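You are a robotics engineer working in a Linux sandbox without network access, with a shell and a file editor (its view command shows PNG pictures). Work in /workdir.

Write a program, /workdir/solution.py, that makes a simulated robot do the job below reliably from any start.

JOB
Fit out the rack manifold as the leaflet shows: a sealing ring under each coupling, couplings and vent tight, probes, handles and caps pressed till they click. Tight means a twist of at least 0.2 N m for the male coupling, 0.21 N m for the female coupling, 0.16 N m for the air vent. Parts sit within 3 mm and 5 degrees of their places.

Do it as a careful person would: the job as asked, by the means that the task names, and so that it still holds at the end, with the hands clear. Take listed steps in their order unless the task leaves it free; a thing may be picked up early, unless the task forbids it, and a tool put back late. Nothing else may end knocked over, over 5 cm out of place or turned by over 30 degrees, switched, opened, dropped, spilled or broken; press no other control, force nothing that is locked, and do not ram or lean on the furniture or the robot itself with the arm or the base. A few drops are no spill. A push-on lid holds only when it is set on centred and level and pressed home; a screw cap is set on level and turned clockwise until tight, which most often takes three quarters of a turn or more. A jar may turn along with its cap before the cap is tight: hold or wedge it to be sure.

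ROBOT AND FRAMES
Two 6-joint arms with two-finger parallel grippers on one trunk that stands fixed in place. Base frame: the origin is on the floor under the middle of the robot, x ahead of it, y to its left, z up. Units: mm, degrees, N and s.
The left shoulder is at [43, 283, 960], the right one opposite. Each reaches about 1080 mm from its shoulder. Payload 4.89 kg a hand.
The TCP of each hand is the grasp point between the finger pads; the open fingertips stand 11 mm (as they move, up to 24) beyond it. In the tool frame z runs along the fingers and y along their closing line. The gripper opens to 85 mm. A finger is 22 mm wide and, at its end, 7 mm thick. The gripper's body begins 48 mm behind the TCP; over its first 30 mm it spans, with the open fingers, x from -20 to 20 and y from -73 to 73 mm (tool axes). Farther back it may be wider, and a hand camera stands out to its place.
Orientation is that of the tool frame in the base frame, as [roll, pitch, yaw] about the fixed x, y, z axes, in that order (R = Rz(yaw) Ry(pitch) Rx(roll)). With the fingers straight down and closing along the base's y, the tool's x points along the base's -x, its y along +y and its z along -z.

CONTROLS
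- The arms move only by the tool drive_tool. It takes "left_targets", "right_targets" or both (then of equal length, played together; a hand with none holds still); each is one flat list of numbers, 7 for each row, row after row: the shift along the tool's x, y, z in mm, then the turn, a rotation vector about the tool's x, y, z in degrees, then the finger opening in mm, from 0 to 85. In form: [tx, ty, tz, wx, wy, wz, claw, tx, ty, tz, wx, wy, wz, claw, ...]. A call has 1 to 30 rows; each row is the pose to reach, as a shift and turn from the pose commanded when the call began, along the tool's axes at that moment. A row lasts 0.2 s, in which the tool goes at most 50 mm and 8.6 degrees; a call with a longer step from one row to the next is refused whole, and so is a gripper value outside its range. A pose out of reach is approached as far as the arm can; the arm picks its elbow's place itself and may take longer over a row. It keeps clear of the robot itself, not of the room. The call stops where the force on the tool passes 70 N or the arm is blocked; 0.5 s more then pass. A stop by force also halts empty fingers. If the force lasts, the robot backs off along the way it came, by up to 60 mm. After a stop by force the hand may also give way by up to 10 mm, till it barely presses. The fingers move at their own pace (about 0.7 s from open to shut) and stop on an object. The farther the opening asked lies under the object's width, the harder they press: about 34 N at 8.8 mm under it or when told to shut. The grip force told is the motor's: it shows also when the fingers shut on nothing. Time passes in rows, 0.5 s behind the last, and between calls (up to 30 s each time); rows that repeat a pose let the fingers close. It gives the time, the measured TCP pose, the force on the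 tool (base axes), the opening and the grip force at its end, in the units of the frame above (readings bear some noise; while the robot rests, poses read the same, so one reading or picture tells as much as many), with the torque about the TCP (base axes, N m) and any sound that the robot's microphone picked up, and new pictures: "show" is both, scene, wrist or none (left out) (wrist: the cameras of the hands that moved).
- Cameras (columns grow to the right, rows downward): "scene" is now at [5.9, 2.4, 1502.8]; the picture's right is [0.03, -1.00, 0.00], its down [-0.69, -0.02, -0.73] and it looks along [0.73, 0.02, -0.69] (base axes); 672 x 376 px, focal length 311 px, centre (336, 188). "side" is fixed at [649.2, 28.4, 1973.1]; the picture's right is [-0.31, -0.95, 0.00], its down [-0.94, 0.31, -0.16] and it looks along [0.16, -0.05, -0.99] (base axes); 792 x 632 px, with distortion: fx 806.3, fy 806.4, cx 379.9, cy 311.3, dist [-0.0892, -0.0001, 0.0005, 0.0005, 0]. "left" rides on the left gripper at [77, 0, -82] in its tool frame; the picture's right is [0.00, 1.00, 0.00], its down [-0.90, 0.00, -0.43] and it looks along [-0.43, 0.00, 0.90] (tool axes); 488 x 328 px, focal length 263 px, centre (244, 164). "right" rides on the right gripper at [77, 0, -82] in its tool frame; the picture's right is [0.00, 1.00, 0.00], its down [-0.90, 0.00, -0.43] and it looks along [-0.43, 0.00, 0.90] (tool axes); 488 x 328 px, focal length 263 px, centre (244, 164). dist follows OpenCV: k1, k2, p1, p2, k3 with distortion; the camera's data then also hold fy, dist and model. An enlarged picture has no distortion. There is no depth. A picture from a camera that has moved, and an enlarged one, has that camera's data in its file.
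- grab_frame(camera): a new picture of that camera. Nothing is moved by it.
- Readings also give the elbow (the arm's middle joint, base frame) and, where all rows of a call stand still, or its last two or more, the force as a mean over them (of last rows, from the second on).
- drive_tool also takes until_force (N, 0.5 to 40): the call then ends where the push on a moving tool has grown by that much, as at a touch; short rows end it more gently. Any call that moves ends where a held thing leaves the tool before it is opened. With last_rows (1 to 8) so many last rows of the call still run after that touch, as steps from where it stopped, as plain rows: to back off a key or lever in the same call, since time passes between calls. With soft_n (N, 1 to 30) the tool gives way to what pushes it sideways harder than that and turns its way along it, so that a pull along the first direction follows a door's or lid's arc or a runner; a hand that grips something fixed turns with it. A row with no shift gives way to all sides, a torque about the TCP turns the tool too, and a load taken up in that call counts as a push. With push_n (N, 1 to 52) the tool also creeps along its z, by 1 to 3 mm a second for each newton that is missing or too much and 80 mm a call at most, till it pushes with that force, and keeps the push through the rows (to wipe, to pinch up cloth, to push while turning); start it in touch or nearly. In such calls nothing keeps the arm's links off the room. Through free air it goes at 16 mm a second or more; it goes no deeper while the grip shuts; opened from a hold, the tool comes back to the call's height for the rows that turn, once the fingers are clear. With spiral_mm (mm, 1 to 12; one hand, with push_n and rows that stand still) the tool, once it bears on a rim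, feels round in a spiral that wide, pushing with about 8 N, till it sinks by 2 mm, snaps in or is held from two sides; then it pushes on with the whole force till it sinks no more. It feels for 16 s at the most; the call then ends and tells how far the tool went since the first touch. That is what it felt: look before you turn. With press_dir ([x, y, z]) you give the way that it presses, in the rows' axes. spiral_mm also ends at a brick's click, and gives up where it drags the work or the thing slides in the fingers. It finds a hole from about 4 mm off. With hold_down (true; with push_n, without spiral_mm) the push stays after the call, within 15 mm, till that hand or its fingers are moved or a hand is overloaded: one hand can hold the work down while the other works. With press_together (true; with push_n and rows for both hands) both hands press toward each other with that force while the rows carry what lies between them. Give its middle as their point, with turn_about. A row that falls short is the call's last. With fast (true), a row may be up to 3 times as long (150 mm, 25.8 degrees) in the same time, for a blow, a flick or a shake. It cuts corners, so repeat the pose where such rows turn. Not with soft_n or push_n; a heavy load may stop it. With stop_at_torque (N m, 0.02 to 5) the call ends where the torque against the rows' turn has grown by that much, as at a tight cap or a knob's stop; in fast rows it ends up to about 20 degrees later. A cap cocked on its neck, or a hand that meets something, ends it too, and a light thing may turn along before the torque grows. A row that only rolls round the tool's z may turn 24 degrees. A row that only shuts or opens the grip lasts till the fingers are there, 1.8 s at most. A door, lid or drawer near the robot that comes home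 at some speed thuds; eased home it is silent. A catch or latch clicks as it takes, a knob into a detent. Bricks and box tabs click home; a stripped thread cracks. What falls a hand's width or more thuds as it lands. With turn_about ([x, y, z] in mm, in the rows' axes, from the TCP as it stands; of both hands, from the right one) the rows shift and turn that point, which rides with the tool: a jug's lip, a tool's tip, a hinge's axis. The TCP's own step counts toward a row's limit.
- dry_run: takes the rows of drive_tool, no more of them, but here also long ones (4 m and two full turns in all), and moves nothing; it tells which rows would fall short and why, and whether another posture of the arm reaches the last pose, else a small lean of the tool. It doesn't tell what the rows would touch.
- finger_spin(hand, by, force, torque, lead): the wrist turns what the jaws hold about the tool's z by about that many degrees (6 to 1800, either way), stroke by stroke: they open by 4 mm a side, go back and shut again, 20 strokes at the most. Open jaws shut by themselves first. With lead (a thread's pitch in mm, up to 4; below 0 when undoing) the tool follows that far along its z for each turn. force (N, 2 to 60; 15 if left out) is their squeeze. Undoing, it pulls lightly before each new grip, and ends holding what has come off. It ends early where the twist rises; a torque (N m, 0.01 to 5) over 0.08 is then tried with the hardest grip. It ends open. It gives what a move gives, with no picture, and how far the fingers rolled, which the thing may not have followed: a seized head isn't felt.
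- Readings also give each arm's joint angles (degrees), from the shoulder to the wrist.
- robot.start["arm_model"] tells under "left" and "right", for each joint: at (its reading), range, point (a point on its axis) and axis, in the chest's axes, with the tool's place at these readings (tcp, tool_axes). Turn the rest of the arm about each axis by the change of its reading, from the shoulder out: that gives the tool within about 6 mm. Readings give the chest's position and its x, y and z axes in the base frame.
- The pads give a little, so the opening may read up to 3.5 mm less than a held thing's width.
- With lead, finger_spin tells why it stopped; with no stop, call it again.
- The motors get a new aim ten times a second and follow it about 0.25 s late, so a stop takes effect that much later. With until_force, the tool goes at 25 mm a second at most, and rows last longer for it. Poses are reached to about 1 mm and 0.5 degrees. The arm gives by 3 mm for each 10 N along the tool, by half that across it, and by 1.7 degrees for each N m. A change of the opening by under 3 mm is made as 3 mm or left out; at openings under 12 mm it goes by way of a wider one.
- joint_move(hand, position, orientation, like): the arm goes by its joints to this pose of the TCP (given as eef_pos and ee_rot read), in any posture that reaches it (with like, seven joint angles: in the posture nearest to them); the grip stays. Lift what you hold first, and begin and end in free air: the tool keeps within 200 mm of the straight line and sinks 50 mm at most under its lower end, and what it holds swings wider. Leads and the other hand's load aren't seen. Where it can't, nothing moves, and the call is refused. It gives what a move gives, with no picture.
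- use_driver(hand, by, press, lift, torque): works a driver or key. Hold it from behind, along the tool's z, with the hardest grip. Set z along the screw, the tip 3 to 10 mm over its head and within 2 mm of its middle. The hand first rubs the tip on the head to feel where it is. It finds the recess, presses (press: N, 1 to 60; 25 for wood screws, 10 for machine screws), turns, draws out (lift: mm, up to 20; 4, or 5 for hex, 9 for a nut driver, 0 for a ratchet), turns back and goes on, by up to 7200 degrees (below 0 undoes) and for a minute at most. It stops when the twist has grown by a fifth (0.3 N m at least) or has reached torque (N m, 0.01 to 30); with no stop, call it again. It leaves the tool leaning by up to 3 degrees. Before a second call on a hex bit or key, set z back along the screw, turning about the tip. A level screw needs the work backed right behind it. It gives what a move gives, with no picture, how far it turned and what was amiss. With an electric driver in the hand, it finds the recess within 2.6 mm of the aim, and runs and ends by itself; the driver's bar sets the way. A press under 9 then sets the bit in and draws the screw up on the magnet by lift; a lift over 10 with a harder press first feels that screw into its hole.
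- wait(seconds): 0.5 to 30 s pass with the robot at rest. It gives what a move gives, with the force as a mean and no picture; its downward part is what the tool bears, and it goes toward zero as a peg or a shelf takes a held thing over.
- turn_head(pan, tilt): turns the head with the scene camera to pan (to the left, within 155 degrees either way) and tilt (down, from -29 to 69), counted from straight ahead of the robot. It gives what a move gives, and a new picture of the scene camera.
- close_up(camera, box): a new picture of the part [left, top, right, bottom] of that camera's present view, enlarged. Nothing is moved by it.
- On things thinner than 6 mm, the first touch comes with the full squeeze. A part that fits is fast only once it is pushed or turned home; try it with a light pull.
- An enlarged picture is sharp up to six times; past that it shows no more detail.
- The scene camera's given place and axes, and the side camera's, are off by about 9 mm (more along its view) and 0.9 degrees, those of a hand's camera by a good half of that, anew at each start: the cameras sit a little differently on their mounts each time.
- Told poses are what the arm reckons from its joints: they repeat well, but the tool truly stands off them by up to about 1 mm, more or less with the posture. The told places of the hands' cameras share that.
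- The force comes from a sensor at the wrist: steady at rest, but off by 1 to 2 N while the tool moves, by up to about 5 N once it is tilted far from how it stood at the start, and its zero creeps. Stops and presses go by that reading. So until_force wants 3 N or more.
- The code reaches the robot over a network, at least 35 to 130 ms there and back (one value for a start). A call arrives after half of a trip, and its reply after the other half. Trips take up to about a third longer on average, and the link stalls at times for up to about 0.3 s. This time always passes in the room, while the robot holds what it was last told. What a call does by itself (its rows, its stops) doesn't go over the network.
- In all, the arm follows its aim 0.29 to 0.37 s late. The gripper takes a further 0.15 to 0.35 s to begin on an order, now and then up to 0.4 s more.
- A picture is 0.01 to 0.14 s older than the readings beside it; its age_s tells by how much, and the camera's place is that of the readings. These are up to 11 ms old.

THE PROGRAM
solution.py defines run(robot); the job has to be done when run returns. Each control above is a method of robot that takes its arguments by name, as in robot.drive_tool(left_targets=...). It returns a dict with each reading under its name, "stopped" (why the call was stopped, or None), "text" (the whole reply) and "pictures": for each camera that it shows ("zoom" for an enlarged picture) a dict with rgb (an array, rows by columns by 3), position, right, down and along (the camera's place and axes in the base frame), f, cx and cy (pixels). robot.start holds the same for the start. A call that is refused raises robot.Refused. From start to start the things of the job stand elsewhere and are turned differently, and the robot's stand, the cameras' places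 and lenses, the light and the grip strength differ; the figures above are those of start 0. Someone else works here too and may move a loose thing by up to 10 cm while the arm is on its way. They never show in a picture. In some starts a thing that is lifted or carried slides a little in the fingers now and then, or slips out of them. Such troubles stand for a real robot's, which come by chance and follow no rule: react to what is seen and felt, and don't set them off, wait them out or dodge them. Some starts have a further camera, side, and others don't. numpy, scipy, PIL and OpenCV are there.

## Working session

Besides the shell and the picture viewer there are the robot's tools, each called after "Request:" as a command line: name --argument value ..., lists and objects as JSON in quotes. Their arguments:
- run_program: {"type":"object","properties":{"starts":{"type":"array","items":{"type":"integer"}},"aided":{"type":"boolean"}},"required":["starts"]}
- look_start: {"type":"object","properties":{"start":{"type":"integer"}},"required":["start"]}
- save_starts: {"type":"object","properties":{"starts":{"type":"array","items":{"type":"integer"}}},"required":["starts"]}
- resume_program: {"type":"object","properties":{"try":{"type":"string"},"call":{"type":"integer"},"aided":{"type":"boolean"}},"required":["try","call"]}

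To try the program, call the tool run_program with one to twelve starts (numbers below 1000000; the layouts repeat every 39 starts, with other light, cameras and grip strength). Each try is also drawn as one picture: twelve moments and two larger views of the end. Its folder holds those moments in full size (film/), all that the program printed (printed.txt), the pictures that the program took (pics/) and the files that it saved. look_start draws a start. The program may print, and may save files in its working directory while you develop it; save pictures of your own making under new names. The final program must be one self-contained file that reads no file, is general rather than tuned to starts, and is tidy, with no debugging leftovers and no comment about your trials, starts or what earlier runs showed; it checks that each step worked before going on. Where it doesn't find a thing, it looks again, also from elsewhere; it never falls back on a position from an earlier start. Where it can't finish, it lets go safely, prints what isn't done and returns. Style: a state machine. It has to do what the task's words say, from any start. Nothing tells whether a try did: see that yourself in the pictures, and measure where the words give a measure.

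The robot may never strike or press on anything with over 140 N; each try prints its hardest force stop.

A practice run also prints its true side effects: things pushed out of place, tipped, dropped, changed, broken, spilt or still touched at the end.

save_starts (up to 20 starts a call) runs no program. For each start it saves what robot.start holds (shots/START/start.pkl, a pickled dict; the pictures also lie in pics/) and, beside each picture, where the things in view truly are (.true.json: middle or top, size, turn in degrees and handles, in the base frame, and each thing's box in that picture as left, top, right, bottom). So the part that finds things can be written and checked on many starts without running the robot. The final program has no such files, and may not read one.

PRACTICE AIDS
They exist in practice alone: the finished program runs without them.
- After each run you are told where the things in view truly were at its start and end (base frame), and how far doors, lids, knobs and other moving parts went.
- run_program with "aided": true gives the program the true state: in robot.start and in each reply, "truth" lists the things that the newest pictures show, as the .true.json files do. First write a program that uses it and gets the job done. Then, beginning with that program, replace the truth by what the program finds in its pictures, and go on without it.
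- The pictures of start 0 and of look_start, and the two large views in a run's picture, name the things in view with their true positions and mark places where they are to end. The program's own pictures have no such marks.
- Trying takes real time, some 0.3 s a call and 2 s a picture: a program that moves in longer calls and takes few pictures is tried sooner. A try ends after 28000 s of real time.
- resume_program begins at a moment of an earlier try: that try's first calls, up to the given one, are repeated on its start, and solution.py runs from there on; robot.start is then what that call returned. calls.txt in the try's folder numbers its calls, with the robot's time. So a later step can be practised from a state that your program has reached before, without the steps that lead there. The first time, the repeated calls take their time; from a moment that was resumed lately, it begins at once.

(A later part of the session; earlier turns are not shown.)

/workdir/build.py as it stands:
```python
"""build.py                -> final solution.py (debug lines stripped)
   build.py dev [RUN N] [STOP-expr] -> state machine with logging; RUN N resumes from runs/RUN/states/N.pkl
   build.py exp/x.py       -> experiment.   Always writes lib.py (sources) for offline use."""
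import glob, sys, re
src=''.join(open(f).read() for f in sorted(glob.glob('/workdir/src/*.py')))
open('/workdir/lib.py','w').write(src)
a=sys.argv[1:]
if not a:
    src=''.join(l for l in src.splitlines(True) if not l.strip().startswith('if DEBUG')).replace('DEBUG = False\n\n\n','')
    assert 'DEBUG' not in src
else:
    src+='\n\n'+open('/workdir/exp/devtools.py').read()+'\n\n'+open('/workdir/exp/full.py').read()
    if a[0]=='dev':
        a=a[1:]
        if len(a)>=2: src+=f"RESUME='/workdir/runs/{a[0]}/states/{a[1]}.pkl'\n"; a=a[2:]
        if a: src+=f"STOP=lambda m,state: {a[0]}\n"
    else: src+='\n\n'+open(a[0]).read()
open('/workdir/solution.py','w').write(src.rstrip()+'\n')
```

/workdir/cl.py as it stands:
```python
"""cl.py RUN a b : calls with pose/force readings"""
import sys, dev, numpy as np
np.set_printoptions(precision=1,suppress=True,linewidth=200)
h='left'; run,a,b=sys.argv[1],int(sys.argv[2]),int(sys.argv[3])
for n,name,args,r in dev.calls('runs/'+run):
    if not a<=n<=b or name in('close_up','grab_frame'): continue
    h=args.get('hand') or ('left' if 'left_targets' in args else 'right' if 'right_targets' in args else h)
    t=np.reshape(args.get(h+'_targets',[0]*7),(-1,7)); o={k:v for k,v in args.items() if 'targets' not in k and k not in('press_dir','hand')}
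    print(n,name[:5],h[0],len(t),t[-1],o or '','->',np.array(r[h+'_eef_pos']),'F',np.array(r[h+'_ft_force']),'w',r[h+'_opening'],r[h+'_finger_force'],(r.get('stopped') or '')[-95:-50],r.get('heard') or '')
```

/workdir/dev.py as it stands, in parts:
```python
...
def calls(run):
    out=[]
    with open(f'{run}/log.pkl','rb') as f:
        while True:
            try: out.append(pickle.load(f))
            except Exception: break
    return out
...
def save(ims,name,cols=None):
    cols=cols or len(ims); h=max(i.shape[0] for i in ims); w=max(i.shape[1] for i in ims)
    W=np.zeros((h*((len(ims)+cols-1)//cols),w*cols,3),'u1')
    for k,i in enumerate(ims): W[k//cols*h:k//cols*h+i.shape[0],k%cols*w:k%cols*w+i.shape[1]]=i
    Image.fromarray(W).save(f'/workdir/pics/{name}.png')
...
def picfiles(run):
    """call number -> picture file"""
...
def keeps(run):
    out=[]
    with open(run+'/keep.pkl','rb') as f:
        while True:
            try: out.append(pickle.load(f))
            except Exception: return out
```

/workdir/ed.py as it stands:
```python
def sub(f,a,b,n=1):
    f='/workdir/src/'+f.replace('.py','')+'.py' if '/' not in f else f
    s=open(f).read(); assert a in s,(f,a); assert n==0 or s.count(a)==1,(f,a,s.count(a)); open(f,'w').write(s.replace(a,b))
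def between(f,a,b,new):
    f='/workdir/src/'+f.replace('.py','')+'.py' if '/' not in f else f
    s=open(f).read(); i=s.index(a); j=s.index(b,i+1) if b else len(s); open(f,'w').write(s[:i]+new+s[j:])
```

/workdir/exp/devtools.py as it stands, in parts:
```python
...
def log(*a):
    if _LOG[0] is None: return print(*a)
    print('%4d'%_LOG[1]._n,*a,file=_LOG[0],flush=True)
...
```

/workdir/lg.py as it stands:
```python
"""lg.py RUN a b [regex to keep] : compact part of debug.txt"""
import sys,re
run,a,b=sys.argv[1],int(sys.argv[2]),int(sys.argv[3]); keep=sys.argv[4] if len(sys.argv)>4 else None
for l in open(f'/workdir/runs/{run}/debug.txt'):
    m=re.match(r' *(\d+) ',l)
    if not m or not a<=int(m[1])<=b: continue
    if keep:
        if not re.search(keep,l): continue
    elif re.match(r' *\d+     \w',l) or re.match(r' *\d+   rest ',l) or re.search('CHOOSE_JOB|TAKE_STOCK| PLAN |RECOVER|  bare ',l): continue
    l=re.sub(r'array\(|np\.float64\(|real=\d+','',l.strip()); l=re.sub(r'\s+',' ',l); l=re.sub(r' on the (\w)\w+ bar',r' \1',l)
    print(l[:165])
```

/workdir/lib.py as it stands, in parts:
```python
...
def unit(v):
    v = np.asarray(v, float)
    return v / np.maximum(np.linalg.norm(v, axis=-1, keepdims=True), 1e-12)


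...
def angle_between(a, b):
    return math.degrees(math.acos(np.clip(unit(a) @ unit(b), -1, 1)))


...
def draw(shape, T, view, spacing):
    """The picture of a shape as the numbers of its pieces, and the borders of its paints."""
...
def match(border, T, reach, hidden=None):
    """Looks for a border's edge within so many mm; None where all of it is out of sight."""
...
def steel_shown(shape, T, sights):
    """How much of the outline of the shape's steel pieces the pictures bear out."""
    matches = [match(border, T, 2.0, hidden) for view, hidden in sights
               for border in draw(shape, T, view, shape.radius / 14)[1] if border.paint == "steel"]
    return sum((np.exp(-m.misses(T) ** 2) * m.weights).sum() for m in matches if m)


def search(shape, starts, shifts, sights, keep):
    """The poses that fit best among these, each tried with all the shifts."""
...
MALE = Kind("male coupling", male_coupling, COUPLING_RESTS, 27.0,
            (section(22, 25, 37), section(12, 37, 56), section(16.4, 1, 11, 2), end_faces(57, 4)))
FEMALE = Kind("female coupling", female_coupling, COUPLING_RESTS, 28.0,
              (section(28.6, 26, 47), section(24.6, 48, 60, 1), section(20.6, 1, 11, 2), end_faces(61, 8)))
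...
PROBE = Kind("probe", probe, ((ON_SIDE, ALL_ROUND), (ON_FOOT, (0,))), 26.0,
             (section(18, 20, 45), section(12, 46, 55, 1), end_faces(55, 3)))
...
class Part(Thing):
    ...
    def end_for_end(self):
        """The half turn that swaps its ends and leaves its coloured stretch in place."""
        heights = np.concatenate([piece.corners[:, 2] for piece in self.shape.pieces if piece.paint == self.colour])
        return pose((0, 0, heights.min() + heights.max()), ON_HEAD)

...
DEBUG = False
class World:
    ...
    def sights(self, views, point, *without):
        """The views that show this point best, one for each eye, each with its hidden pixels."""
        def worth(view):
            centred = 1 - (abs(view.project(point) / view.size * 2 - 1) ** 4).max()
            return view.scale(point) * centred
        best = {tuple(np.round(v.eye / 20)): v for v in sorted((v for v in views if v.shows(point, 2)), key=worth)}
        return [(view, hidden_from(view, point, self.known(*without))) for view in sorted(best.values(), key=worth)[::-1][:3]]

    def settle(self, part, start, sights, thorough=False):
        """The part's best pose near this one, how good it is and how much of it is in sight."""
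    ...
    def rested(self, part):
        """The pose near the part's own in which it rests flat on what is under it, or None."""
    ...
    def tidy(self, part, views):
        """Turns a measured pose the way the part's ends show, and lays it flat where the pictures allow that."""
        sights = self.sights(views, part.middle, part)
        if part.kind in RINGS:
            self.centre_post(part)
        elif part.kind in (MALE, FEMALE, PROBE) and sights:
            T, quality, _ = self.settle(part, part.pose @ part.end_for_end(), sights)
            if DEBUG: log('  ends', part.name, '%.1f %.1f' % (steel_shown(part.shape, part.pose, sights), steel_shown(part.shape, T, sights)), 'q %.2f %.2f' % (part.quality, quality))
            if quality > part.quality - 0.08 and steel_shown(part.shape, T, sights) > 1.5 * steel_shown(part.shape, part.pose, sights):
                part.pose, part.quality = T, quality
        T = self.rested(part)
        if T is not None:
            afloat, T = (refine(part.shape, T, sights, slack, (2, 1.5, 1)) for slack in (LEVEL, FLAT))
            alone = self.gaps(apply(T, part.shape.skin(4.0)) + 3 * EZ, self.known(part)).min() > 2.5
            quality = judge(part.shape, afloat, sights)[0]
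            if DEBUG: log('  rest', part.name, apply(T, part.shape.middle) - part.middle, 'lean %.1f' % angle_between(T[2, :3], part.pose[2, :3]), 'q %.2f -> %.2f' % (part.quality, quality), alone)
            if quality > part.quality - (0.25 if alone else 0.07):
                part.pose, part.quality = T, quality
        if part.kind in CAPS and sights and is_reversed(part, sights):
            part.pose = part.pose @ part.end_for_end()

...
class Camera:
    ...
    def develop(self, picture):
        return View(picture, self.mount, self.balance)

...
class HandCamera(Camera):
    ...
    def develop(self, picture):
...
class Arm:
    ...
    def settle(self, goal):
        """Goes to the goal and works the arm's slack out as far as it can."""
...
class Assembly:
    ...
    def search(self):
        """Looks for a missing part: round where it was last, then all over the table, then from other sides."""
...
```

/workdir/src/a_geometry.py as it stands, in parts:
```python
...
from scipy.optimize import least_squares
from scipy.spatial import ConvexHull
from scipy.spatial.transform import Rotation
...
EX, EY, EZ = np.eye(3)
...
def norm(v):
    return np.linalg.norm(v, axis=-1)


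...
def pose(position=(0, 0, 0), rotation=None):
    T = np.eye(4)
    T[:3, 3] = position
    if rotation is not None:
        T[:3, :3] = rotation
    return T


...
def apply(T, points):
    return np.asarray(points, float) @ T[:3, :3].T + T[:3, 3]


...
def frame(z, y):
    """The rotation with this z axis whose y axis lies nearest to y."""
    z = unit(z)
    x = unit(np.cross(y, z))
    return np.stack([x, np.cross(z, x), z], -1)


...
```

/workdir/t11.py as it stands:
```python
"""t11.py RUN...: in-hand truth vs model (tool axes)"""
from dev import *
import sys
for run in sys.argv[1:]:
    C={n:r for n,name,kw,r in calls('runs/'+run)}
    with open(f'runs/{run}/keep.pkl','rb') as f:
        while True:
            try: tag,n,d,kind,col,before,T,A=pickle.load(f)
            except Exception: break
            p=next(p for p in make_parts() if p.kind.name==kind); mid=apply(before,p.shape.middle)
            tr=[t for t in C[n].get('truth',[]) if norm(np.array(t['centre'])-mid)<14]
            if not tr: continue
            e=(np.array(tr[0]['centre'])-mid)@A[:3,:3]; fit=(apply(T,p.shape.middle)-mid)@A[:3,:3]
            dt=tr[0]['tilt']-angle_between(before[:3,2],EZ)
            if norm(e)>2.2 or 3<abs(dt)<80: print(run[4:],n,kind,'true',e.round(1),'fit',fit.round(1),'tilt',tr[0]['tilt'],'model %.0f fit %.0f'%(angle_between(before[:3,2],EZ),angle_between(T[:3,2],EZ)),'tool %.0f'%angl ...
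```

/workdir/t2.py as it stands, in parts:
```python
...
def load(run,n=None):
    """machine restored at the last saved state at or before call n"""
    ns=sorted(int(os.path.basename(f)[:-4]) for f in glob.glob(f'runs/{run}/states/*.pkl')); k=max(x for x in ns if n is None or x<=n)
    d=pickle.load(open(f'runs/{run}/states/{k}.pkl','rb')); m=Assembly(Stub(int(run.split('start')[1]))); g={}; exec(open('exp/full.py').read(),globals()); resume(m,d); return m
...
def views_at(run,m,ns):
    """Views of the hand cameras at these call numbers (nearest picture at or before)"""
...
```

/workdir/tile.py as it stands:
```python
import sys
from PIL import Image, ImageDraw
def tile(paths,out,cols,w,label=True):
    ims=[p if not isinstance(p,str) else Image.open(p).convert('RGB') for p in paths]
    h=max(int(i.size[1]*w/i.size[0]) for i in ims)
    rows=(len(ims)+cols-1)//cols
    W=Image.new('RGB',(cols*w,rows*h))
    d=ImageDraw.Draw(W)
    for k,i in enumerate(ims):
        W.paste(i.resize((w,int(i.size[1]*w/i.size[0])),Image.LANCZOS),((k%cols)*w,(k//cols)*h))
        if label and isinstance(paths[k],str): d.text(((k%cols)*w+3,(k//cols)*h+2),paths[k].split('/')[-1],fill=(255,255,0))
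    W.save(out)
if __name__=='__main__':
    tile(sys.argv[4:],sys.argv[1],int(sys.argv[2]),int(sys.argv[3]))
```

```bash
cd /workdir
for s in 1 2 3 9 11 13 16 23 25 30 35 37; do echo "== $s"; grep SETBACK runs/021_start$s/debug.txt | sed -E 's/ on the (.)[a-z]+ bar/ \1/g; s/SETBACK //; s/; the commanded.*//; s/stopped in row.*: //' | awk '{n=$1; $1=""; if($0==p){c++; printf ","n} else {printf "\n%s @%s", substr($0,1,125), n; p=$0}} END{print ""}' | sed '/^$/d'; done
```

```text
== 1
 FIT blue large cap s | the fingers met something on their way to the blue large cap @1267,1278,1289
== 2
 MOVE_PART blue female coupling s | the blue female coupling is not where it was @631
== 3
 FIT orange large ring s | the fingers did not close on the orange large ring @399
 FEEL_SEAT white probe s | the white probe s does not sit in its place @928
 PLAN white probe s | there is no way to get at what is needed for the white probe s @1231,1237,1294,1301,1308,1374,1381,1388,1448,1455,1462
== 9
 MOVE_PART red female coupling r | the red female coupling is not where it was @543
== 11
 MOVE_PART red female coupling r | the right arm was stopped: the held thing left the tool @556
 MOVE_PART brass air vent r | the right arm was stopped: the held thing left the tool @726
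 MOVE_PART red small cap r | the red small cap is not where it was @1097
 FIT blue small cap s | the fingers did not close on the blue small cap @1214
== 13
 FIT green small ring r | the left arm was stopped: the held thing left the tool @281
 FIT orange large ring s | the left arm was stopped: the held thing left the tool @368
 FIT brass air vent r | the brass air vent r does not go in @734
 MOVE_PART red handle r | the left arm was stopped: the held thing left the tool @953
== 16
 CHECK_RING orange large ring r | the orange large ring r does not sit in its place @383
 SEARCH orange large ring s | the orange large ring is nowhere to be seen @891
 SCREW red female coupling r | the red female coupling r does not get tight @1156
 FEEL_SEAT red female coupling r | the red female coupling r does not sit in its place @1161
 PLAN red female coupling r | there is no way to get at what is needed for the red female coupling r @1193
 MOVE_PART red female coupling r | the fingers did not close on the orange large ring @1270
 PLAN red female coupling r | there is no way to get at what is needed for the red female coupling r @1323,1337,1407,1421,1435,1504,1518,1532
 FEEL_SEAT white probe r | the white probe r does not sit in its place @1722
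 PLAN white probe s | there is no way to get at what is needed for the white probe s @1926,1933,1940,2008,2014,2020,2084,2090,2096,2160,2166,2172
== 23
 MOVE_PART white probe r | the left arm was stopped: the held thing left the tool @944
 MOVE_PART white probe r | something is in the way of the white probe @964
 RECOVER white probe r | something is in the way of the white probe @968,972
== 25
 MOVE_PART red male coupling r | the fingers did not close on the red male coupling @410
== 30
 FIT green small ring s | the left arm was stopped: the held thing left the tool @275
 FIT red male coupling r | the right arm was stopped: the held thing left the tool @414
 FIT blue female coupling s | the right arm was stopped: the held thing left the tool @660
 MOVE_PART blue female coupling s | the right arm was stopped: the held thing left the tool @686
 FIT blue female coupling s | the blue female coupling s does not go in @753
== 35
 FIT orange large ring s | the fingers did not close on the orange large ring @342
 FIT blue small cap s | the right arm was stopped: the held thing left the tool @1121
== 37
 MOVE_PART green small ring r | the right arm was stopped: the held thing left the tool @278
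 MOVE_PART orange large ring r | the left arm was stopped: the held thing left the tool @449
 FIT orange large ring r | the right arm was stopped: the held thing left the tool @499
 PLAN orange large ring r | there is no way to get at what is needed for the orange large ring r @542,603,617,632,692,706,720,780,794,809
 PLAN orange large ring s | there is no way to get at what is needed for the orange large ring s @869,883,897,957,971,984,1051,1065,1079,1141,1156,1171
```

```bash
cd /workdir && python3 lg.py 021_start3 895 930 "grip|in hand|place|lowered|top|SETB"; python3 lg.py 021_start3 1225 1232 "located|moves"; echo; python3 lg.py 021_start16 360 384 "grip|in hand|place|lowered|top|SETB|  ring|support"; python3 lg.py 021_start16 384 1165 "(located|  ring|place|lowered|grip) (orange|\[|red fem)|spin.* z 8[01]|top red fem" | head -30;  python3 lg.py 021_start16 1685 1723 "grip|in hand|place|lowered|top|SETB"; echo; python3 lg.py 021_start37 499 543 "located|moves|identify"
```

```text
910 grip white probe width 17.6 of 18 force 27.0 tilt 30 cost 5.6 patch on pad [-0. 0. -1.5] miss [-0.67 -0.12 0.64]
913 in hand white probe q 0.20 near 0.22 far 0.22 shift 0.3 [ 0.03 -0.17 0.14] axis [-0.09 -0.21 0.15]
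917 place white probe s [-0.12 0.4 0. ] q 0.89
919 in hand white probe q 0.06 near 0.07 far 0.07 shift 0.4 [ 0.17 0.02 -0.01] axis [-0.37 0.59 0.64]
921 lowered white probe s left 10.2 of 19.8 [0.34 0.13] F [ 1. -0.8 2.9]
927 top white probe s proud 19.5
928 SETBACK FEEL_SEAT white probe s | the white probe s does not sit in its place
1231 located white probe ([813.98, 68.94, 748.86]), [ 0.13, -0.99, 0. ]), 0.58)
1231 moves left None None
1231 moves right None None

360 support drop 1.8 error 0.3
362 grip orange large ring width 28.7 of 29 force 17.4 tilt 0 cost 6.1 patch on pad [ 0. 0. -0.95] miss [-0.31 0.24 0.35]
365 in hand orange large ring q 0.26 near 0.82 far 0.83 shift 1.7 [ 0.22 -0.61 2.35] axis [ 0. 0. -0.]
367 place orange large ring r [0.69 0.96 0. ] q 0.85
369 in hand orange large ring q 0.75 near 0.77 far 0.82 shift 0.1 [ 0.17 -0.08 -0.2 ] axis [ 0. -0. -0.]
376 lowered orange large ring r [-0.03 -1.01 -2.05]
381 place orange large ring r [-2.36 -1.62 0. ] q 0.38
383 place orange large ring r [0. 0.45 0. ] q 0.55
383 ring [-1.94 -2.04 -0. ] q 0.79
383 SETBACK CHECK_RING orange large ring r | the orange large ring r does not sit in its place
399 located orange large ring ([703.38, 287.86, 761.22]), [-0., 0., 1.]), 0.81)
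408 grip orange large ring width 28.7 of 29 force 17.3 tilt 0 cost 0.5 patch on pad [ 0. 0. -2.4] miss [-0.28 -0.27 0. ]
426 located orange large ring ([500.31, 0.33, 741.22]), [ 0., -0., 1.]), 0.91)
438 grip orange large ring width 28.7 of 29 force 16.8 tilt 0 cost 6.1 patch on pad [ 0. 0. -0.95] miss [-0.15 0.04 0.35]
443 place orange large ring r [-2.16 -1.63 0. ] q 0.45
445 place orange large ring r [-0.03 -0.06 0. ] q 0.60
452 lowered orange large ring r [ 0.13 -0.24 0.48]
457 place orange large ring r [-1.78 -1.4 0. ] q 0.50
457 ring [0.43 0.47 0. ] q 0.54
962 ring [0.28 0.29 0. ] q 0.50
1054 ring [0.14 0.15 0. ] q 0.71
1090 located red female coupling ([ 666.75, -287.26, 753.1 ]), [0.19, 0.98, 0.02]), 0.75)
1097 grip red female coupling width 28.7 of 28.6 force 26.8 tilt 19 cost 3.1 patch on pad [-2. 0. -6.] miss [0.13 0.04 0.48]
1119 located red female coupling ([477.88, 37.88, 770.33]), [ 0., -0., 1.]), 0.81)
1132 grip red female coupling width 28.7 of 28.6 force 25.2 tilt 0 cost 0.6 patch on pad [ 0. 0. -8.5] miss [0.22 0.24 0.52]
1137 place red female coupling r [-1.3 0.21 0. ] q 0.46
1137 ring [0.55 0.39 0. ] q 0.54
1146 lowered red female coupling r left 12.9 of 8.5 [-0.37 -0.49] F [-0.1 -1.6 -0.1]
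1148 lowered red female coupling r left 12.9 of 8.5 [-0.37 -0.39] F [-0.9 -2.1 4.8]
1150 lowered red female coupling r left 7.9 of 8.5 [ 4.03 -0.49] F [-1.4 6.7 3.7]
1153 lowered red female coupling r left 5.5 of 8.5 [2.23 3.41] F [ 3.2 -3.6 4.7]
1160 top red female coupling r proud -inf
1696 grip white probe width 18.0 of 18 force 26.6 tilt 30 cost 5.6 patch on pad [-0. 0. -1.5] miss [-0.68 0.2 -0.25]
1699 in hand white probe q 0.21 near 0.25 far 0.25 shift 0.5 [0.17 0.21 0.27] axis [ 0.03 -0.38 -0.05]
1701 place white probe r [-0.54 -0.09 0. ] q 0.73
1703 in hand white probe q 0.29 near 0.46 far 0.46 shift 1.2 [ 0.66 -0.58 0.27] axis [-0. 0.85 0.01]
1710 lowered white probe r left 19.0 of 19.8 [-0.32 -0.32] F [-0.4 -1.7 0.7]
1712 lowered white probe r left 19.0 of 19.8 [-0.42 -0.22] F [-1.4 -2. 4.5]
1713 lowered white probe r left -0.1 of 19.8 [-5.42 -2.72] F [-1.4 -1.7 1.1] it sank and bears again, or i
1721 top white probe r proud -inf
1722 SETBACK FEEL_SEAT white probe r | the white probe r does not sit in its place

516 identify [843.64 -89.3 812.77] [('orange large ring', 0.29), 1.0))]
516 identify [843.9 -81.77 812.77] []
516 identify [765.24 -82.56 812.77] []
516 identify [803.29 -63.6 745.77] [('orange large ring', 0.77), 0.93))]
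516 identify [843.03 -20.72 812.77] []
516 identify [767.48 -90.72 812.77] []
524 identify [611.5 69.71 745.77] [('orange large ring', 0.89), 0.98))]
542 identify [ 701.27 -177.63 745.77] [('red handle', 0.41), 0.57)), ('red female coupling', 0.19), 1.0)), ('red small cap', 0.54), 0.82)), ('red large cap', 0.53), 
542 identify [841.83 -93.66 812.77] [('orange large ring', 0.39), 1.0))]
542 identify [764.39 -85.44 812.77] []
542 identify [765. -95.25 812.77] []
542 identify [763.44 -26.18 812.77] []
542 located orange large ring ([802.6 , -62.03, 741.17]), [ 0., -0., 1.]), 0.8)
542 moves right None None
542 moves left None None
```

```bash
cd /workdir && python3 - <<'EOF'
from dev import *
ims=[]
for run,ns in (('021_start3',(919,923,1231)),('021_start16',(369,383,457,1137,1703)),('021_start37',(541,))):
    pf=picfiles('runs/'+run)
    for n in ns:
        k=max(x for x in pf if x<=n); im=np.array(Image.open(pf[k]).convert('RGB')); im=cv2.resize(im,(440,296))
        cv2.putText(im,f'{run[9:]}:{k}',(3,16),0,.6,(255,255,0),2); ims.append(im)
save(ims,'m1',3)
EOF
python3 cl.py 021_start3 920 927; python3 cl.py 021_start16 370 379;
```

```text
920 drive l 2 [8.6 0.  5.1 0.  0.  0.  9. ]  -> [848.3 105.4 863.6] F [ 0.9 -0.8  1.9] w 17.6 26.8  
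921 drive l 28 [24.   0.1 14.1  0.   0.   0.   9. ] {'until_force': 4} -> [848.6 105.4 848.4] F [ 1.  -0.8  2.9] w 17.6 27.3  much as was asked; the commanded pose now li 
922 drive l 2 [ 0.   0.   0.   0.   0.   0.  27.6]  -> [848.6 105.4 848.4] F [ 1.  -0.9  2. ] w 27.6 0.1  
923 drive l 2 [-6.9 -0.  -4.   0.   0.   0.  27.6]  -> [848.4 104.8 856.7] F [ 0.8 -0.8  1.4] w 27.6 0.1  
924 drive l 3 [-30.   -0.1 -17.6   0.    0.    0.   27.6]  -> [848.6 104.6 891.6] F [ 0.9 -0.8  1.9] w 27.6 0.0  
925 drive l 21 [-22.   -0.1  10.6  34.4  52.6  60.3   0. ]  -> [840.2  87.  905. ] F [ 1.3 -0.3  0.5] w 0.0 25.3  
926 drive l 2 [0. 0. 8. 0. 0. 0. 0.]  -> [840.2  86.9 897. ] F [ 1.4 -0.5  0.7] w 0.0 25.8  
927 drive l 30 [ 0.   0.  35.7  0.   0.   0.   0. ] {'until_force': 4} -> [840.5  86.7 892.5] F [1.4 0.  1.4] w 0.0 22.1  much as was asked; the commanded pose now li 
370 drive r 2 [ 0.   0.  14.4  0.   0.   0.  27. ]  -> [845.1 -54.7 835.6] F [-0.3 -0.3 -0.5] w 28.7 17.0  
371 drive r 2 [ 0.3  0.1  0.1 -0.   0.1  0.1 27. ]  -> [845.1 -54.7 835.6] F [-0.4 -0.3 -0.6] w 28.7 17.2  
372 drive r 2 [ 0.3  0.1  0.1 -0.   0.1  0.1 27. ]  -> [845.1 -54.7 835.6] F [-0.4 -0.3 -0.4] w 28.7 17.2  
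373 drive r 2 [ 0.3  0.1  0.1 -0.   0.1  0.1 27. ]  -> [845.  -54.6 835.5] F [-0.5 -0.7 -0.7] w 28.7 17.6  
374 wait r 1 [0 0 0 0 0 0 0] {'seconds': 0.5} -> [845.  -54.6 835.5] F [-0.6 -0.7 -0.7] w 28.7 17.0  
375 drive r 2 [ 1.8  0.4  0.3  0.   0.   0.  27. ]  -> [844.9 -56.7 834.6] F [-0.9 -0.2 -0.2] w 28.7 17.5  
376 drive r 5 [-0.  0.  5.  0.  0.  0. 27.] {'until_force': 3} -> [845.1 -56.4 830.4] F [-0.8 -0.5  0. ] w 28.7 17.4  
377 drive r 2 [ 0.   0.   0.   0.   0.   0.  33.7]  -> [845.1 -56.4 830.4] F [-0.8 -0.8 -0.2] w 33.9 0.1  
378 drive r 2 [ 0.  -0.  -8.   0.   0.   0.  33.7]  -> [845.  -56.6 837.5] F [-0.5 -1.3 -1. ] w 33.9 0.0  
379 drive r 2 [  0.   -0.  -10.    0.    0.    0.   33.7]  -> [844.9 -56.4 847.8] F [-0.4 -0.4 -1. ] w 33.9 0.1  
```

View /workdir/pics/m1.png

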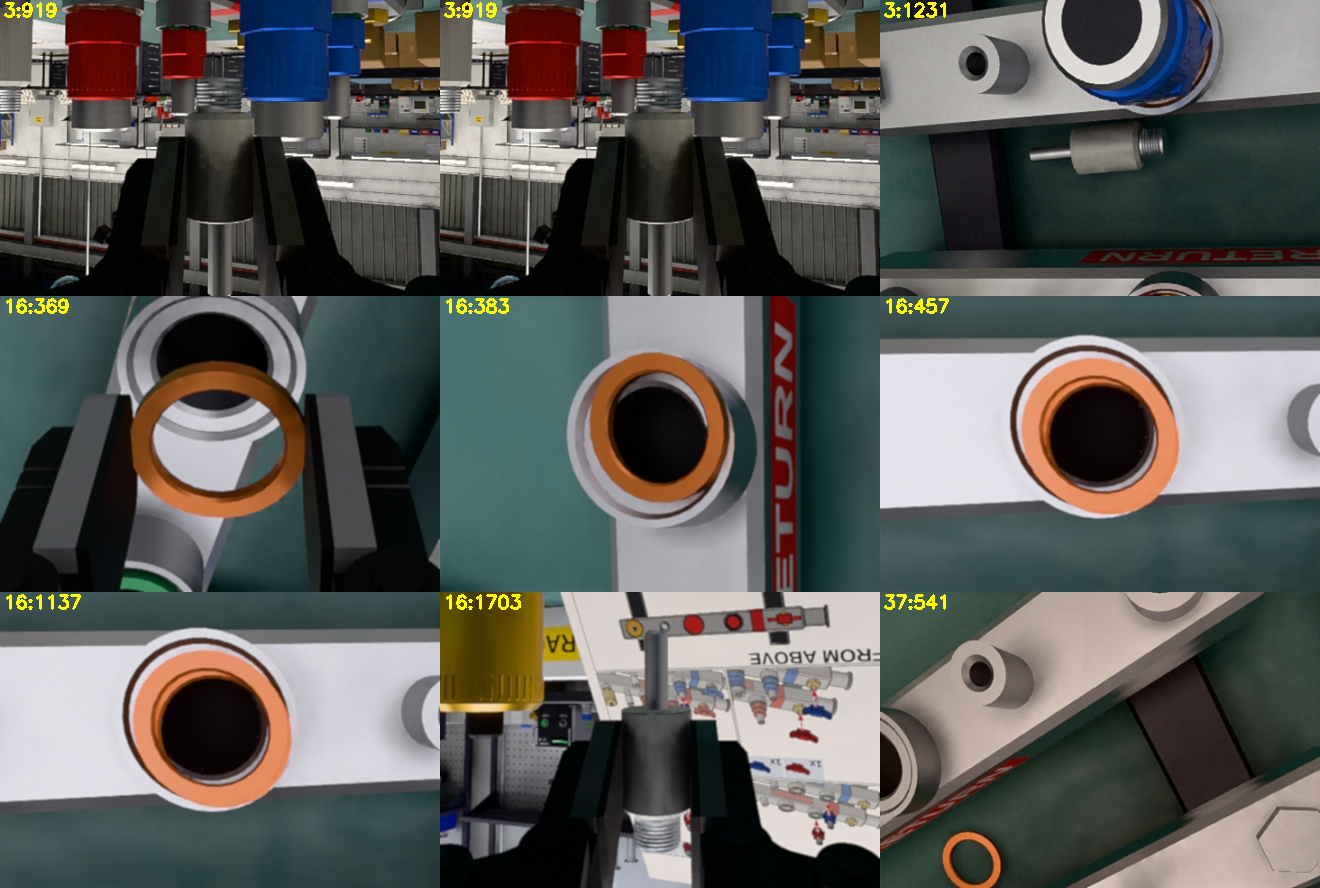

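```bash
cd /workdir && python3 lg.py 021_start3 0 912 "ends white|located white|grip white|set down white|pre-grasp white|identify.*white" | cut -c1-120 | tail -22; grep -h "  ends" runs/021*/debug.txt | awk '{k=$4; a=$(NF-4); b=$(NF-3); n[k]++; if (b>1.5*a) f[k]++; else if (b>0.75*a) u[k]++} END{for(k in n) print k,n[k],"flip",f[k],"unsure",u[k]}'; grep -n "^def manifold_shape" -A22 src/d_shapes.py
```

```text
201 identify [661.82 157.84 745.92] [('white probe', 0.63), 0.95))]
201 identify [641.69 193.05 745.92] [('white probe', 0.64), 1.0))]
201 ends white probe 4.0 7.1 q 0.63 0.64
201 ends white probe 6.2 2.8 q 0.64 0.58
820 identify [661.61 157.83 745.92] [('white probe', 0.64), 0.95))]
820 identify [641.52 193.03 745.92] [('white probe', 0.63), 1.0))]
820 ends white probe 5.1 7.0 q 0.64 0.62
820 ends white probe 5.5 2.6 q 0.63 0.54
826 ends white probe 6.3 2.6 q 0.68 0.60
826 ends white probe 5.3 6.4 q 0.66 0.64
826 located white probe ([659.98, 163.55, 748.84]), [ 0.39, -0.92, 0. ]), 0.66)
828 pre-grasp white probe q 0.65 seen 0.93 moved 0.2 turn 0.5
834 grip white probe width 17.6 of 18 force 26.3 tilt 0 cost 0.7 patch on pad [-0. 0. -4.5] miss [0.67 0.19 0.19]
843 set down white probe True dz -0.1 F [ 1.3 -0.8 0.7] tilt 0 [537.69 55.47 768.78]
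852 ends white probe 5.3 2.9 q 0.62 0.62
852 located white probe ([644.81, 195.44, 748.87]), [-0.33, -0.94, -0. ]), 0.62)
854 pre-grasp white probe q 0.65 seen 1.00 moved 0.1 turn 2.3
857 grip white probe width 17.6 of 18 force 25.2 tilt 30 cost 5.3 patch on pad [-0. -0. -1.5] miss [-0. 0.12 -0.19]
900 ends white probe 3.4 4.6 q 0.60 0.64
900 located white probe ([540.53, 60.04, 748.86]), [-0.45, -0.89, 0. ]), 0.59)
902 pre-grasp white probe q 0.67 seen 1.00 moved 0.3 turn 1.0
910 grip white probe width 17.6 of 18 force 27.0 tilt 30 cost 5.6 patch on pad [-0. 0. -1.5] miss [-0.67 -0.12 0.64]
male 106 flip 1 unsure 9
female 132 flip 1 unsure 
probe 114 flip 2 unsure 21
131:def manifold_shape():
132-    pieces = [block("black", xs, (-82, 82), (0, 17)) for xs in ((-104, -75), (113.5, 143))]
133-    for colour, y in BAR_Y.items():
134-        def section(half, grown=0.0):
135-            a, b = half + grown, half - 3 + grown
136-            return [(y + p * s, 35 + q * t) for p, q in ((a, b), (b, a)) for s in (-1, 1) for t in (-1, 1)]
137-        pieces += [prism("steel", 0, (-132, 166), section(18)), prism("steel", 0, (-167, -132), section(16)),
138-                   prism(colour, 0, (-73.2, -55), section(18, 0.2)), block(colour, (-25, 75), (y - 18.2, y - 18), (24, 46)),
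139-                   nut("brass", 21, BAR_TOP, 59, VALVE_X, y),
140-                   block("brass", (VALVE_X - 4.5, VALVE_X + 4.5), (y - 2.5, y + 2.5), (59, 71)),
141-                   barrel("steel", 30.9, BAR_TOP, 66.6, MALE_X, y), barrel("steel", 35.3, BAR_TOP, 66.6, FEMALE_X, y),
142-                   barrel("steel", 16, BAR_TOP, 74, WELL_X, y), barrel("steel", 24.1, BAR_TOP, 64, VENT_X, y)]
143-    return Shape(*pieces)
144-
145-
146-def manifold_marks():
147-    """The coloured bands and the valves, by which the manifold is recognised."""
148-    return Shape(*(piece for colour, y in BAR_Y.items() for piece in (
149-        block(colour, (-73.2, -55), (y - 18, y + 18), (BAR_TOP - 4, BAR_TOP)), nut("brass", 21, BAR_TOP, 59, VALVE_X, y))))
150-
151-
152-VALVE = Shape(nut("brass", 21, BAR_TOP, 59), block("brass", (-4.5, 4.5), (-2.5, 2.5), (59, 71)))
153-
```

```bash
cd /workdir && cat > e_tmp.py <<'EOF'
from ed import *
between('e_fitting','def steel_shown(','def search(','''def stand_out(shape, poses, sights):
    """For two rival poses, how much the pixels that only one of them covers differ from their surroundings."""
    scores = np.zeros(2)
    for view, hidden in sights:
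        scale = view.scale(apply(poses[0], shape.middle))
        masks = [draw(shape, T, view, 9)[0] > 0 for T in poses]
        away = [cv2.distanceTransform(np.uint8(~mask), cv2.DIST_L2, 3) / scale for mask in masks]
        own = [masks[k] & (away[1 - k] > 0.8) & ~hidden for k in (0, 1)]
        around = (abs(np.minimum(*away) - 3.5) < 2) & ~hidden
        if min(own[0].sum(), own[1].sum(), around.sum()) > 20:
            logs = np.log(view.colours)
            tones = np.dstack([logs.mean(2), 3 * (logs[..., 0] - logs[..., 1]), 3 * (logs[..., 2] - logs[..., 1])])
            palette = cKDTree(tones[around])
            scores += [palette.query(tones[mask], [around.sum() // 20])[0].clip(0, 0.5).mean() for mask in own]
    return scores


''')
between('g_world',"            if DEBUG: log('  ends'","        T = self.rested(part)",'''            as_it_is, other_way = stand_out(part.shape, (part.pose, T), sights)
            if DEBUG: log('  ends', part.name, '%.2f %.2f' % (as_it_is, other_way), 'q %.2f %.2f' % (part.quality, quality))
            if quality > part.quality - 0.1 and other_way > 1.2 * as_it_is:
                part.pose, part.quality = T, quality
''')
EOF
python3 e_tmp.py; grep -n "import" src/a_geometry.py; sed -i 's/^from scipy.spatial import ConvexHull/from scipy.spatial import ConvexHull, cKDTree/' src/a_geometry.py; python3 build.py dev; cat > t17.py <<'EOF'
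from t2 import *
import re
lib.DEBUG=False
def located(run,kinds):
    start=0
    for l in open(f'runs/{run}/debug.txt'):
        if ' LOCATE ' in l: start=int(l.split()[0])
        g=re.match(r' *(\d+) +located (.*?) \(array\(\[(.*?)\]\), array\(\[(.*?)\]\)',l)
        if g and any(k in g[2] for k in kinds): yield start,int(g[1]),g[2],np.array(eval(g[3])),np.array(eval(g[4]))
if __name__=='__main__':
  for run in sys.argv[1:]:
    C=calls('runs/'+run); pf=picfiles('runs/'+run); out=[]
    for a,b,name,mid,ax in located(run,('probe',' male')):
        if abs(ax[2])>.7: continue
        tr=[t for n,_,_,r in C if a<=n<=b for t in r.get('truth',[]) if name.split()[1] in t['name'].split()]
        if not tr: continue
        tm=min((np.array(t['middle'],float) for t in tr),key=lambda p:norm(p-mid))
        m=load(run,a); W=m.world; p=min((p for p in W.parts if p.name==name),key=lambda p:1e3 if p.pose is None else norm(p.middle-mid))
        V=[]; st={}
        for n,nm,kw,r in C:
            if n>b: break
            st.update(r)
            if n>a and nm=='close_up':
                q=dict(r['pictures']['zoom']); q['rgb']=np.array(Image.open(pf[n]).convert('RGB')); m.link.readings.update(st); V.append(m.arms[kw['camera']=='right'].camera.develop(q))
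        T=pose(mid,frame(ax,EZ))@pose(-p.shape.middle); S=W.sights(V,mid,p)
        R=sorted([W.settle(p,t,S) for t in (T,T@p.end_for_end())],key=lambda r:norm(apply(r[0],p.shape.middle)-tm))
        s=stand_out(p.shape,[r[0] for r in R],S)
        out.append('%s%.2f/%.2f(%+.2f)'%(name.split()[1][0],*s,R[0][1]-R[1][1])+('!' if s[0]<1.2*s[1] else ''))
    print(run[4:],' '.join(out),flush=True)
EOF
python3 t17.py 021_start3 021_start16 020_start21 021_start23 021_start30 021_start35 021_start11 021_start9 020_start8 2>&1 | tail -12
```

```text
1:import collections
2:import copy
3:import enum
4:import functools
5:import itertools
6:import math
7:from dataclasses import dataclass, field
9:import cv2
10:import numpy as np
11:from scipy import ndimage
12:from scipy.optimize import least_squares
13:from scipy.spatial import ConvexHull
14:from scipy.spatial.transform import Rotation
Traceback (most recent call last):
  File "/workdir/t17.py", line 17, in <module>
    tm=min((np.array(t['middle'],float) for t in tr),key=lambda p:norm(p-mid))
  File "/workdir/t17.py", line 17, in <genexpr>
    tm=min((np.array(t['middle'],float) for t in tr),key=lambda p:norm(p-mid))
                     ~^^^^^^^^^^
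KeyError: 'middle'
```

```bash
cd /workdir && python3 -c "
from dev import *
C=calls('runs/021_start3'); print(C[0][3]['truth'][1])" | cut -c1-250; grep -n "truth" t11.py | head -3 | cut -c1-200
```

```text
{'name': 'small sealing ring', 'centre': [721.0, 249.0, 761.0], 'size': [24.0, 24.0, 3.0], 'yaw': -92.0, 'tilt': 0, 'foot_top_z': [760.0, 763.0]}
1:"""t11.py RUN...: in-hand truth vs model (tool axes)"""
11:            tr=[t for t in C[n].get('truth',[]) if norm(np.array(t['centre'])-mid)<14]
```

```bash
cd /workdir && sed -i "s/t\['middle'\]/t['centre']/" t17.py && python3 t17.py 021_start3 021_start16 020_start21 021_start23 021_start30 021_start35 021_start11 021_start9 020_start8 2>&1 | tail -12 | cut -c1-330
```

```text
start3 m0.92/0.19(+0.37) m0.83/0.16(+0.34) m0.85/0.28(+0.43) p0.64/0.51(-0.01) p0.72/0.24(-0.01) p0.69/0.20(+0.06) p0.77/0.36(+0.04) p0.79/0.35(+0.03) p0.77/0.34(+0.08) p0.78/0.33(+0.08) p0.76/0.33(+0.04) p0.76/0.34(+0.06) p0.75/0.34(+0.04) p0.77/0.35(+0.05) p0.76/0.34(+0.07) p0.76/0.34(+0.07) p0.75/0.33(+0.07)
start16 m0.87/0.18(+0.35) m0.83/0.19(+0.36) m0.86/0.31(+0.52) m0.86/0.25(+0.48) p0.70/0.30(+0.04) p0.74/0.29(+0.05) p0.80/0.23(+0.10) p0.70/0.15(+0.06)
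start21 m0.88/0.25(+0.37) p0.77/0.27(+0.07) p0.76/0.29(-0.01) p0.73/0.25(-0.01) p0.74/0.26(+0.07) p0.73/0.25(+0.05) p0.77/0.30(+0.01) p0.77/0.33(-0.02)
start23 m0.92/0.36(+0.26) m0.82/0.16(+0.33) m0.90/0.22(+0.43) m0.87/0.24(+0.46) p0.77/0.24(+0.04) p0.70/0.23(+0.09) p0.76/0.22(+0.01) p0.70/0.16(+0.04)
start30 m0.91/0.20(+0.50) m0.87/0.17(+0.34) m0.90/0.28(+0.39) p0.65/0.24(+0.02) p0.68/0.27(+0.02) p0.66/0.25(+0.03)
start35 m0.86/0.30(+0.30) m0.90/0.26(+0.52) p0.73/0.38(+0.03) p0.70/0.25(-0.00) p0.78/0.23(+0.00) p0.73/0.23(+0.03)
start11 m0.87/0.25(+0.37) m0.91/0.36(+0.34) m0.85/0.27(+0.41) p0.72/0.23(+0.03) p0.79/0.17(+0.08)
start9 m0.86/0.33(+0.57) m0.89/0.21(+0.34) p0.68/0.21(+0.01) p0.79/0.54(+0.01) p0.70/0.19(+0.01) p0.72/0.14(+0.07)
start8 m0.89/0.31(+0.53) m0.89/0.34(+0.54) m0.84/0.32(+0.35) p0.68/0.20(+0.01) p0.67/0.19(-0.01) p0.78/0.25(+0.01) p0.69/0.15(+0.11)
```

```bash
cd /workdir && cat > e_tmp.py <<'EOF'
from ed import *
sub('g_world','elif part.kind in (MALE, FEMALE, PROBE) and sights:','elif part.kind is PROBE and sights:')
sub('g_world','if quality > part.quality - 0.1 and other_way > 1.2 * as_it_is:','if quality > part.quality - 0.15 and other_way > as_it_is:')
EOF
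python3 e_tmp.py; python3 build.py dev; cat > t18.py <<'EOF'
from dev import *
import re,sys
np.set_printoptions(precision=1,suppress=True,linewidth=200)
for run in sys.argv[1:]:
    R='runs/'+run; C={n:r for n,_,_,r in calls(R)}; L=open(R+'/debug.txt').read().splitlines()
    for k in keeps(R):
        tag,n,view,kind,col,before,T,tool=k
        nxt=[l for l in L if 'lowered white' in l and 0<int(l.split()[0])-n<9]
        if kind!='probe' or not nxt or any(0<int(l.split()[0])-n and 'in hand' in l and int(l.split()[0])<int(nxt[0].split()[0]) for l in L if l.split()[0].isdigit()): continue
        mid=apply(before,(0,0,27.5)); tr=[t for t in C[n].get('truth',[]) if norm(np.array(t['centre'])-mid)<14]
        cam='down' if tool[2,0]<0 else 'up'
        lows=[re.search(r'left (\S+) of 19.8 (\[.*?\])',l).groups() for l in L if 'lowered white' in l and 0<int(l.split()[0])-n<16]
        h=unit(tool[:3,2]*(1,1,0)); 
        print(run[4:],n,'lean %.0f'%angle_between(tool[:3,2],-EZ),cam,[(np.array([(t['centre']-mid)@h,(t['centre']-mid)@tool[:3,1],(t['centre']-mid)[2]]),t['tilt']) for t in tr],' '.join(a+re.sub(r'\s+',' ',b) for a,b in lows)[:70])
EOF
python3 t18.py $(cd runs; ls -d 021* 020*) | sed 's/array//'
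```

```text
start0 797 lean 30 down [(([ 0.1,  1.6, -0.2]), 0)] 17.2[-0.55 -1.13] 17.2[-0.65 -0.83] 4.9[-1.05 -2.93]
start0 872 lean 60 up [(([ 0.9,  0.8, -1. ]), 2)] 19.8[-0.84 -0.15] 20.3[ 0.16 -0.05] 5.7[-2.84 -0.45]
start21 968 lean 30 down [(([-0.3,  1.3, -0.8]), 0)] 13.6[ 0.26 -0.25] 7.0[ 0.46 -0.05]
start21 1020 lean 60 down [(([-0.7,  1.1, -1.2]), 0)] 13.2[-0.26 -0.18]
start8 1330 lean 30 down [(([-0.1, -0.5,  1.5]), 0)] 17.5[-0.12 0.16] 16.4[0.58 0.46] 5.6[0.08 1.16]
start8 1395 lean 40 up [(([ 0.8,  1. , -0.9]), 1)] 13.9[ 0.51 -0.12] 3.8[ 0.11 -0.42]
start1 797 lean 30 down [(([ 0.6, -0.3,  0.2]), 0)] 13.4[-0.42 -0.34]
start1 856 lean 60 down [(([ 1.3, -0.6, -0.5]), 2)] 20.2[-0.13 0.2 ] 19.6[-0.73 0.2 ] 5.9[-2.23 -0.4 ]
start11 814 lean 60 up [(([ 0.8,  1.2, -0.8]), 0)] 17.9[ 0.26 -0.11] 15.5[ 0.46 -0.41] 6.1[ 0.46 -0.81]
start11 860 lean 30 down [(([ 1.4,  0. , -0.9]), 1)] 17.9[-0.15 -0.83] 14.1[-0.25 -0.43] 5.6[-0.05 -2.13]
start13 831 lean 30 down [(([-0.3, -0.2,  0.1]), 1)] 17.4[ 0.44 -0.65] 11.0[-0.36 -0.45]
start13 884 lean 60 down [(([ 0.3, -0.8, -0. ]), 1)] 17.8[-0.02 -0.07] 13.5[0.78 0.23] 5.7[-0.32 -0.27]
start16 1703 lean 60 down [(([-1.2, -0.3,  0.1]), 6)] 19.0[-0.32 -0.32] 19.0[-0.42 -0.22] -0.1[-5.42 -2.72]
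start16 1778 lean 60 down [(([ 0.6, -0.6, -0.4]), 0)] 17.0[ 0.64 -0.2 ] 16.6[ 1.04 -0.1 ] 5.2[1.84 0.9 ]
start2 789 lean 40 down [(([ 0.3, -1.7, -3.2]), 0)] 14.5[0.3 0.26] 7.8[0.4 0.26]
start2 867 lean 60 down [(([-0.2, -1.3, -1.5]), 1)] 18.2[0.04 0.51] 11.3[ 0.24 -0.19]
start23 1059 lean 50 down [(([ 1.3,  0.8, -2. ]), 3)] 21.6[-0.22 0.06] 21.5[-0.42 0.06] 6.8[-1.62 -0.94]
start23 1109 lean 59 up [(([-0.2,  0.3, -0.5]), 2)] 13.0[-0.17 0.2 ]
start25 804 lean 30 down [(([-1.1,  0.2, -0.3]), 0)] 17.1[ 0.76 -0.49] 7.1[ 0.46 -0.59]
start25 860 lean 60 up [(([ 1.2, -0.2, -0.7]), 0)] 13.0[-0.27 -0.09]
start3 864 lean 60 down [(([-0.8, -0.6, -0.3]), 1)] 17.6[0.05 0.55] 9.9[0.25 0.55]
start3 919 lean 60 down [(([ 0.3, -0.2,  9.6]), 180)] 10.2[0.34 0.13]
start30 992 lean 61 down [(([-1. , -0.4,  0.2]), 1)] 17.3[ 0.09 -0.68] 13.4[ 0.39 -0.88]
start30 1046 lean 50 up [(([ 1.3,  0.1, -1.1]), 1)] 18.9[-0.14 -0.38] 14.0[ 0.26 -0.48] 7.5[ 0.86 -0.58]
start35 728 lean 30 down [(([0.5, 1.3, 0.1]), 1)] 17.8[-0.03 -0.02] 10.2[-0.23 0.08]
start35 804 lean 60 down [(([ 0.6,  0.9, -0.6]), 0)] 18.3[-0.39 -0.43] 8.8[0.61 0.17]
start37 1480 lean 60 up [] 18.6[0.55 0.7 ] 18.2[0.65 0.6 ] 7.2[1.95 2. ]
start37 1557 lean 60 down [] 19.2[-0.42 0.3 ] 14.0[ 0.08 -0.2 ] 6.5[-0.32 2. ]
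start9 847 lean 40 down [(([-0.3,  1.4, -1.5]), 0)] 20.2[ 0.04 -0.34] 20.0[ 0.14 -0.24] 7.7[ 1.04 -2.04]
start9 904 lean 60 up [(([ 0.2,  0.2, -0.2]), 1)] 18.5[-0.16 0.64] 14.2[0.44 0.54] 5.8[-0.66 -0.06]
```

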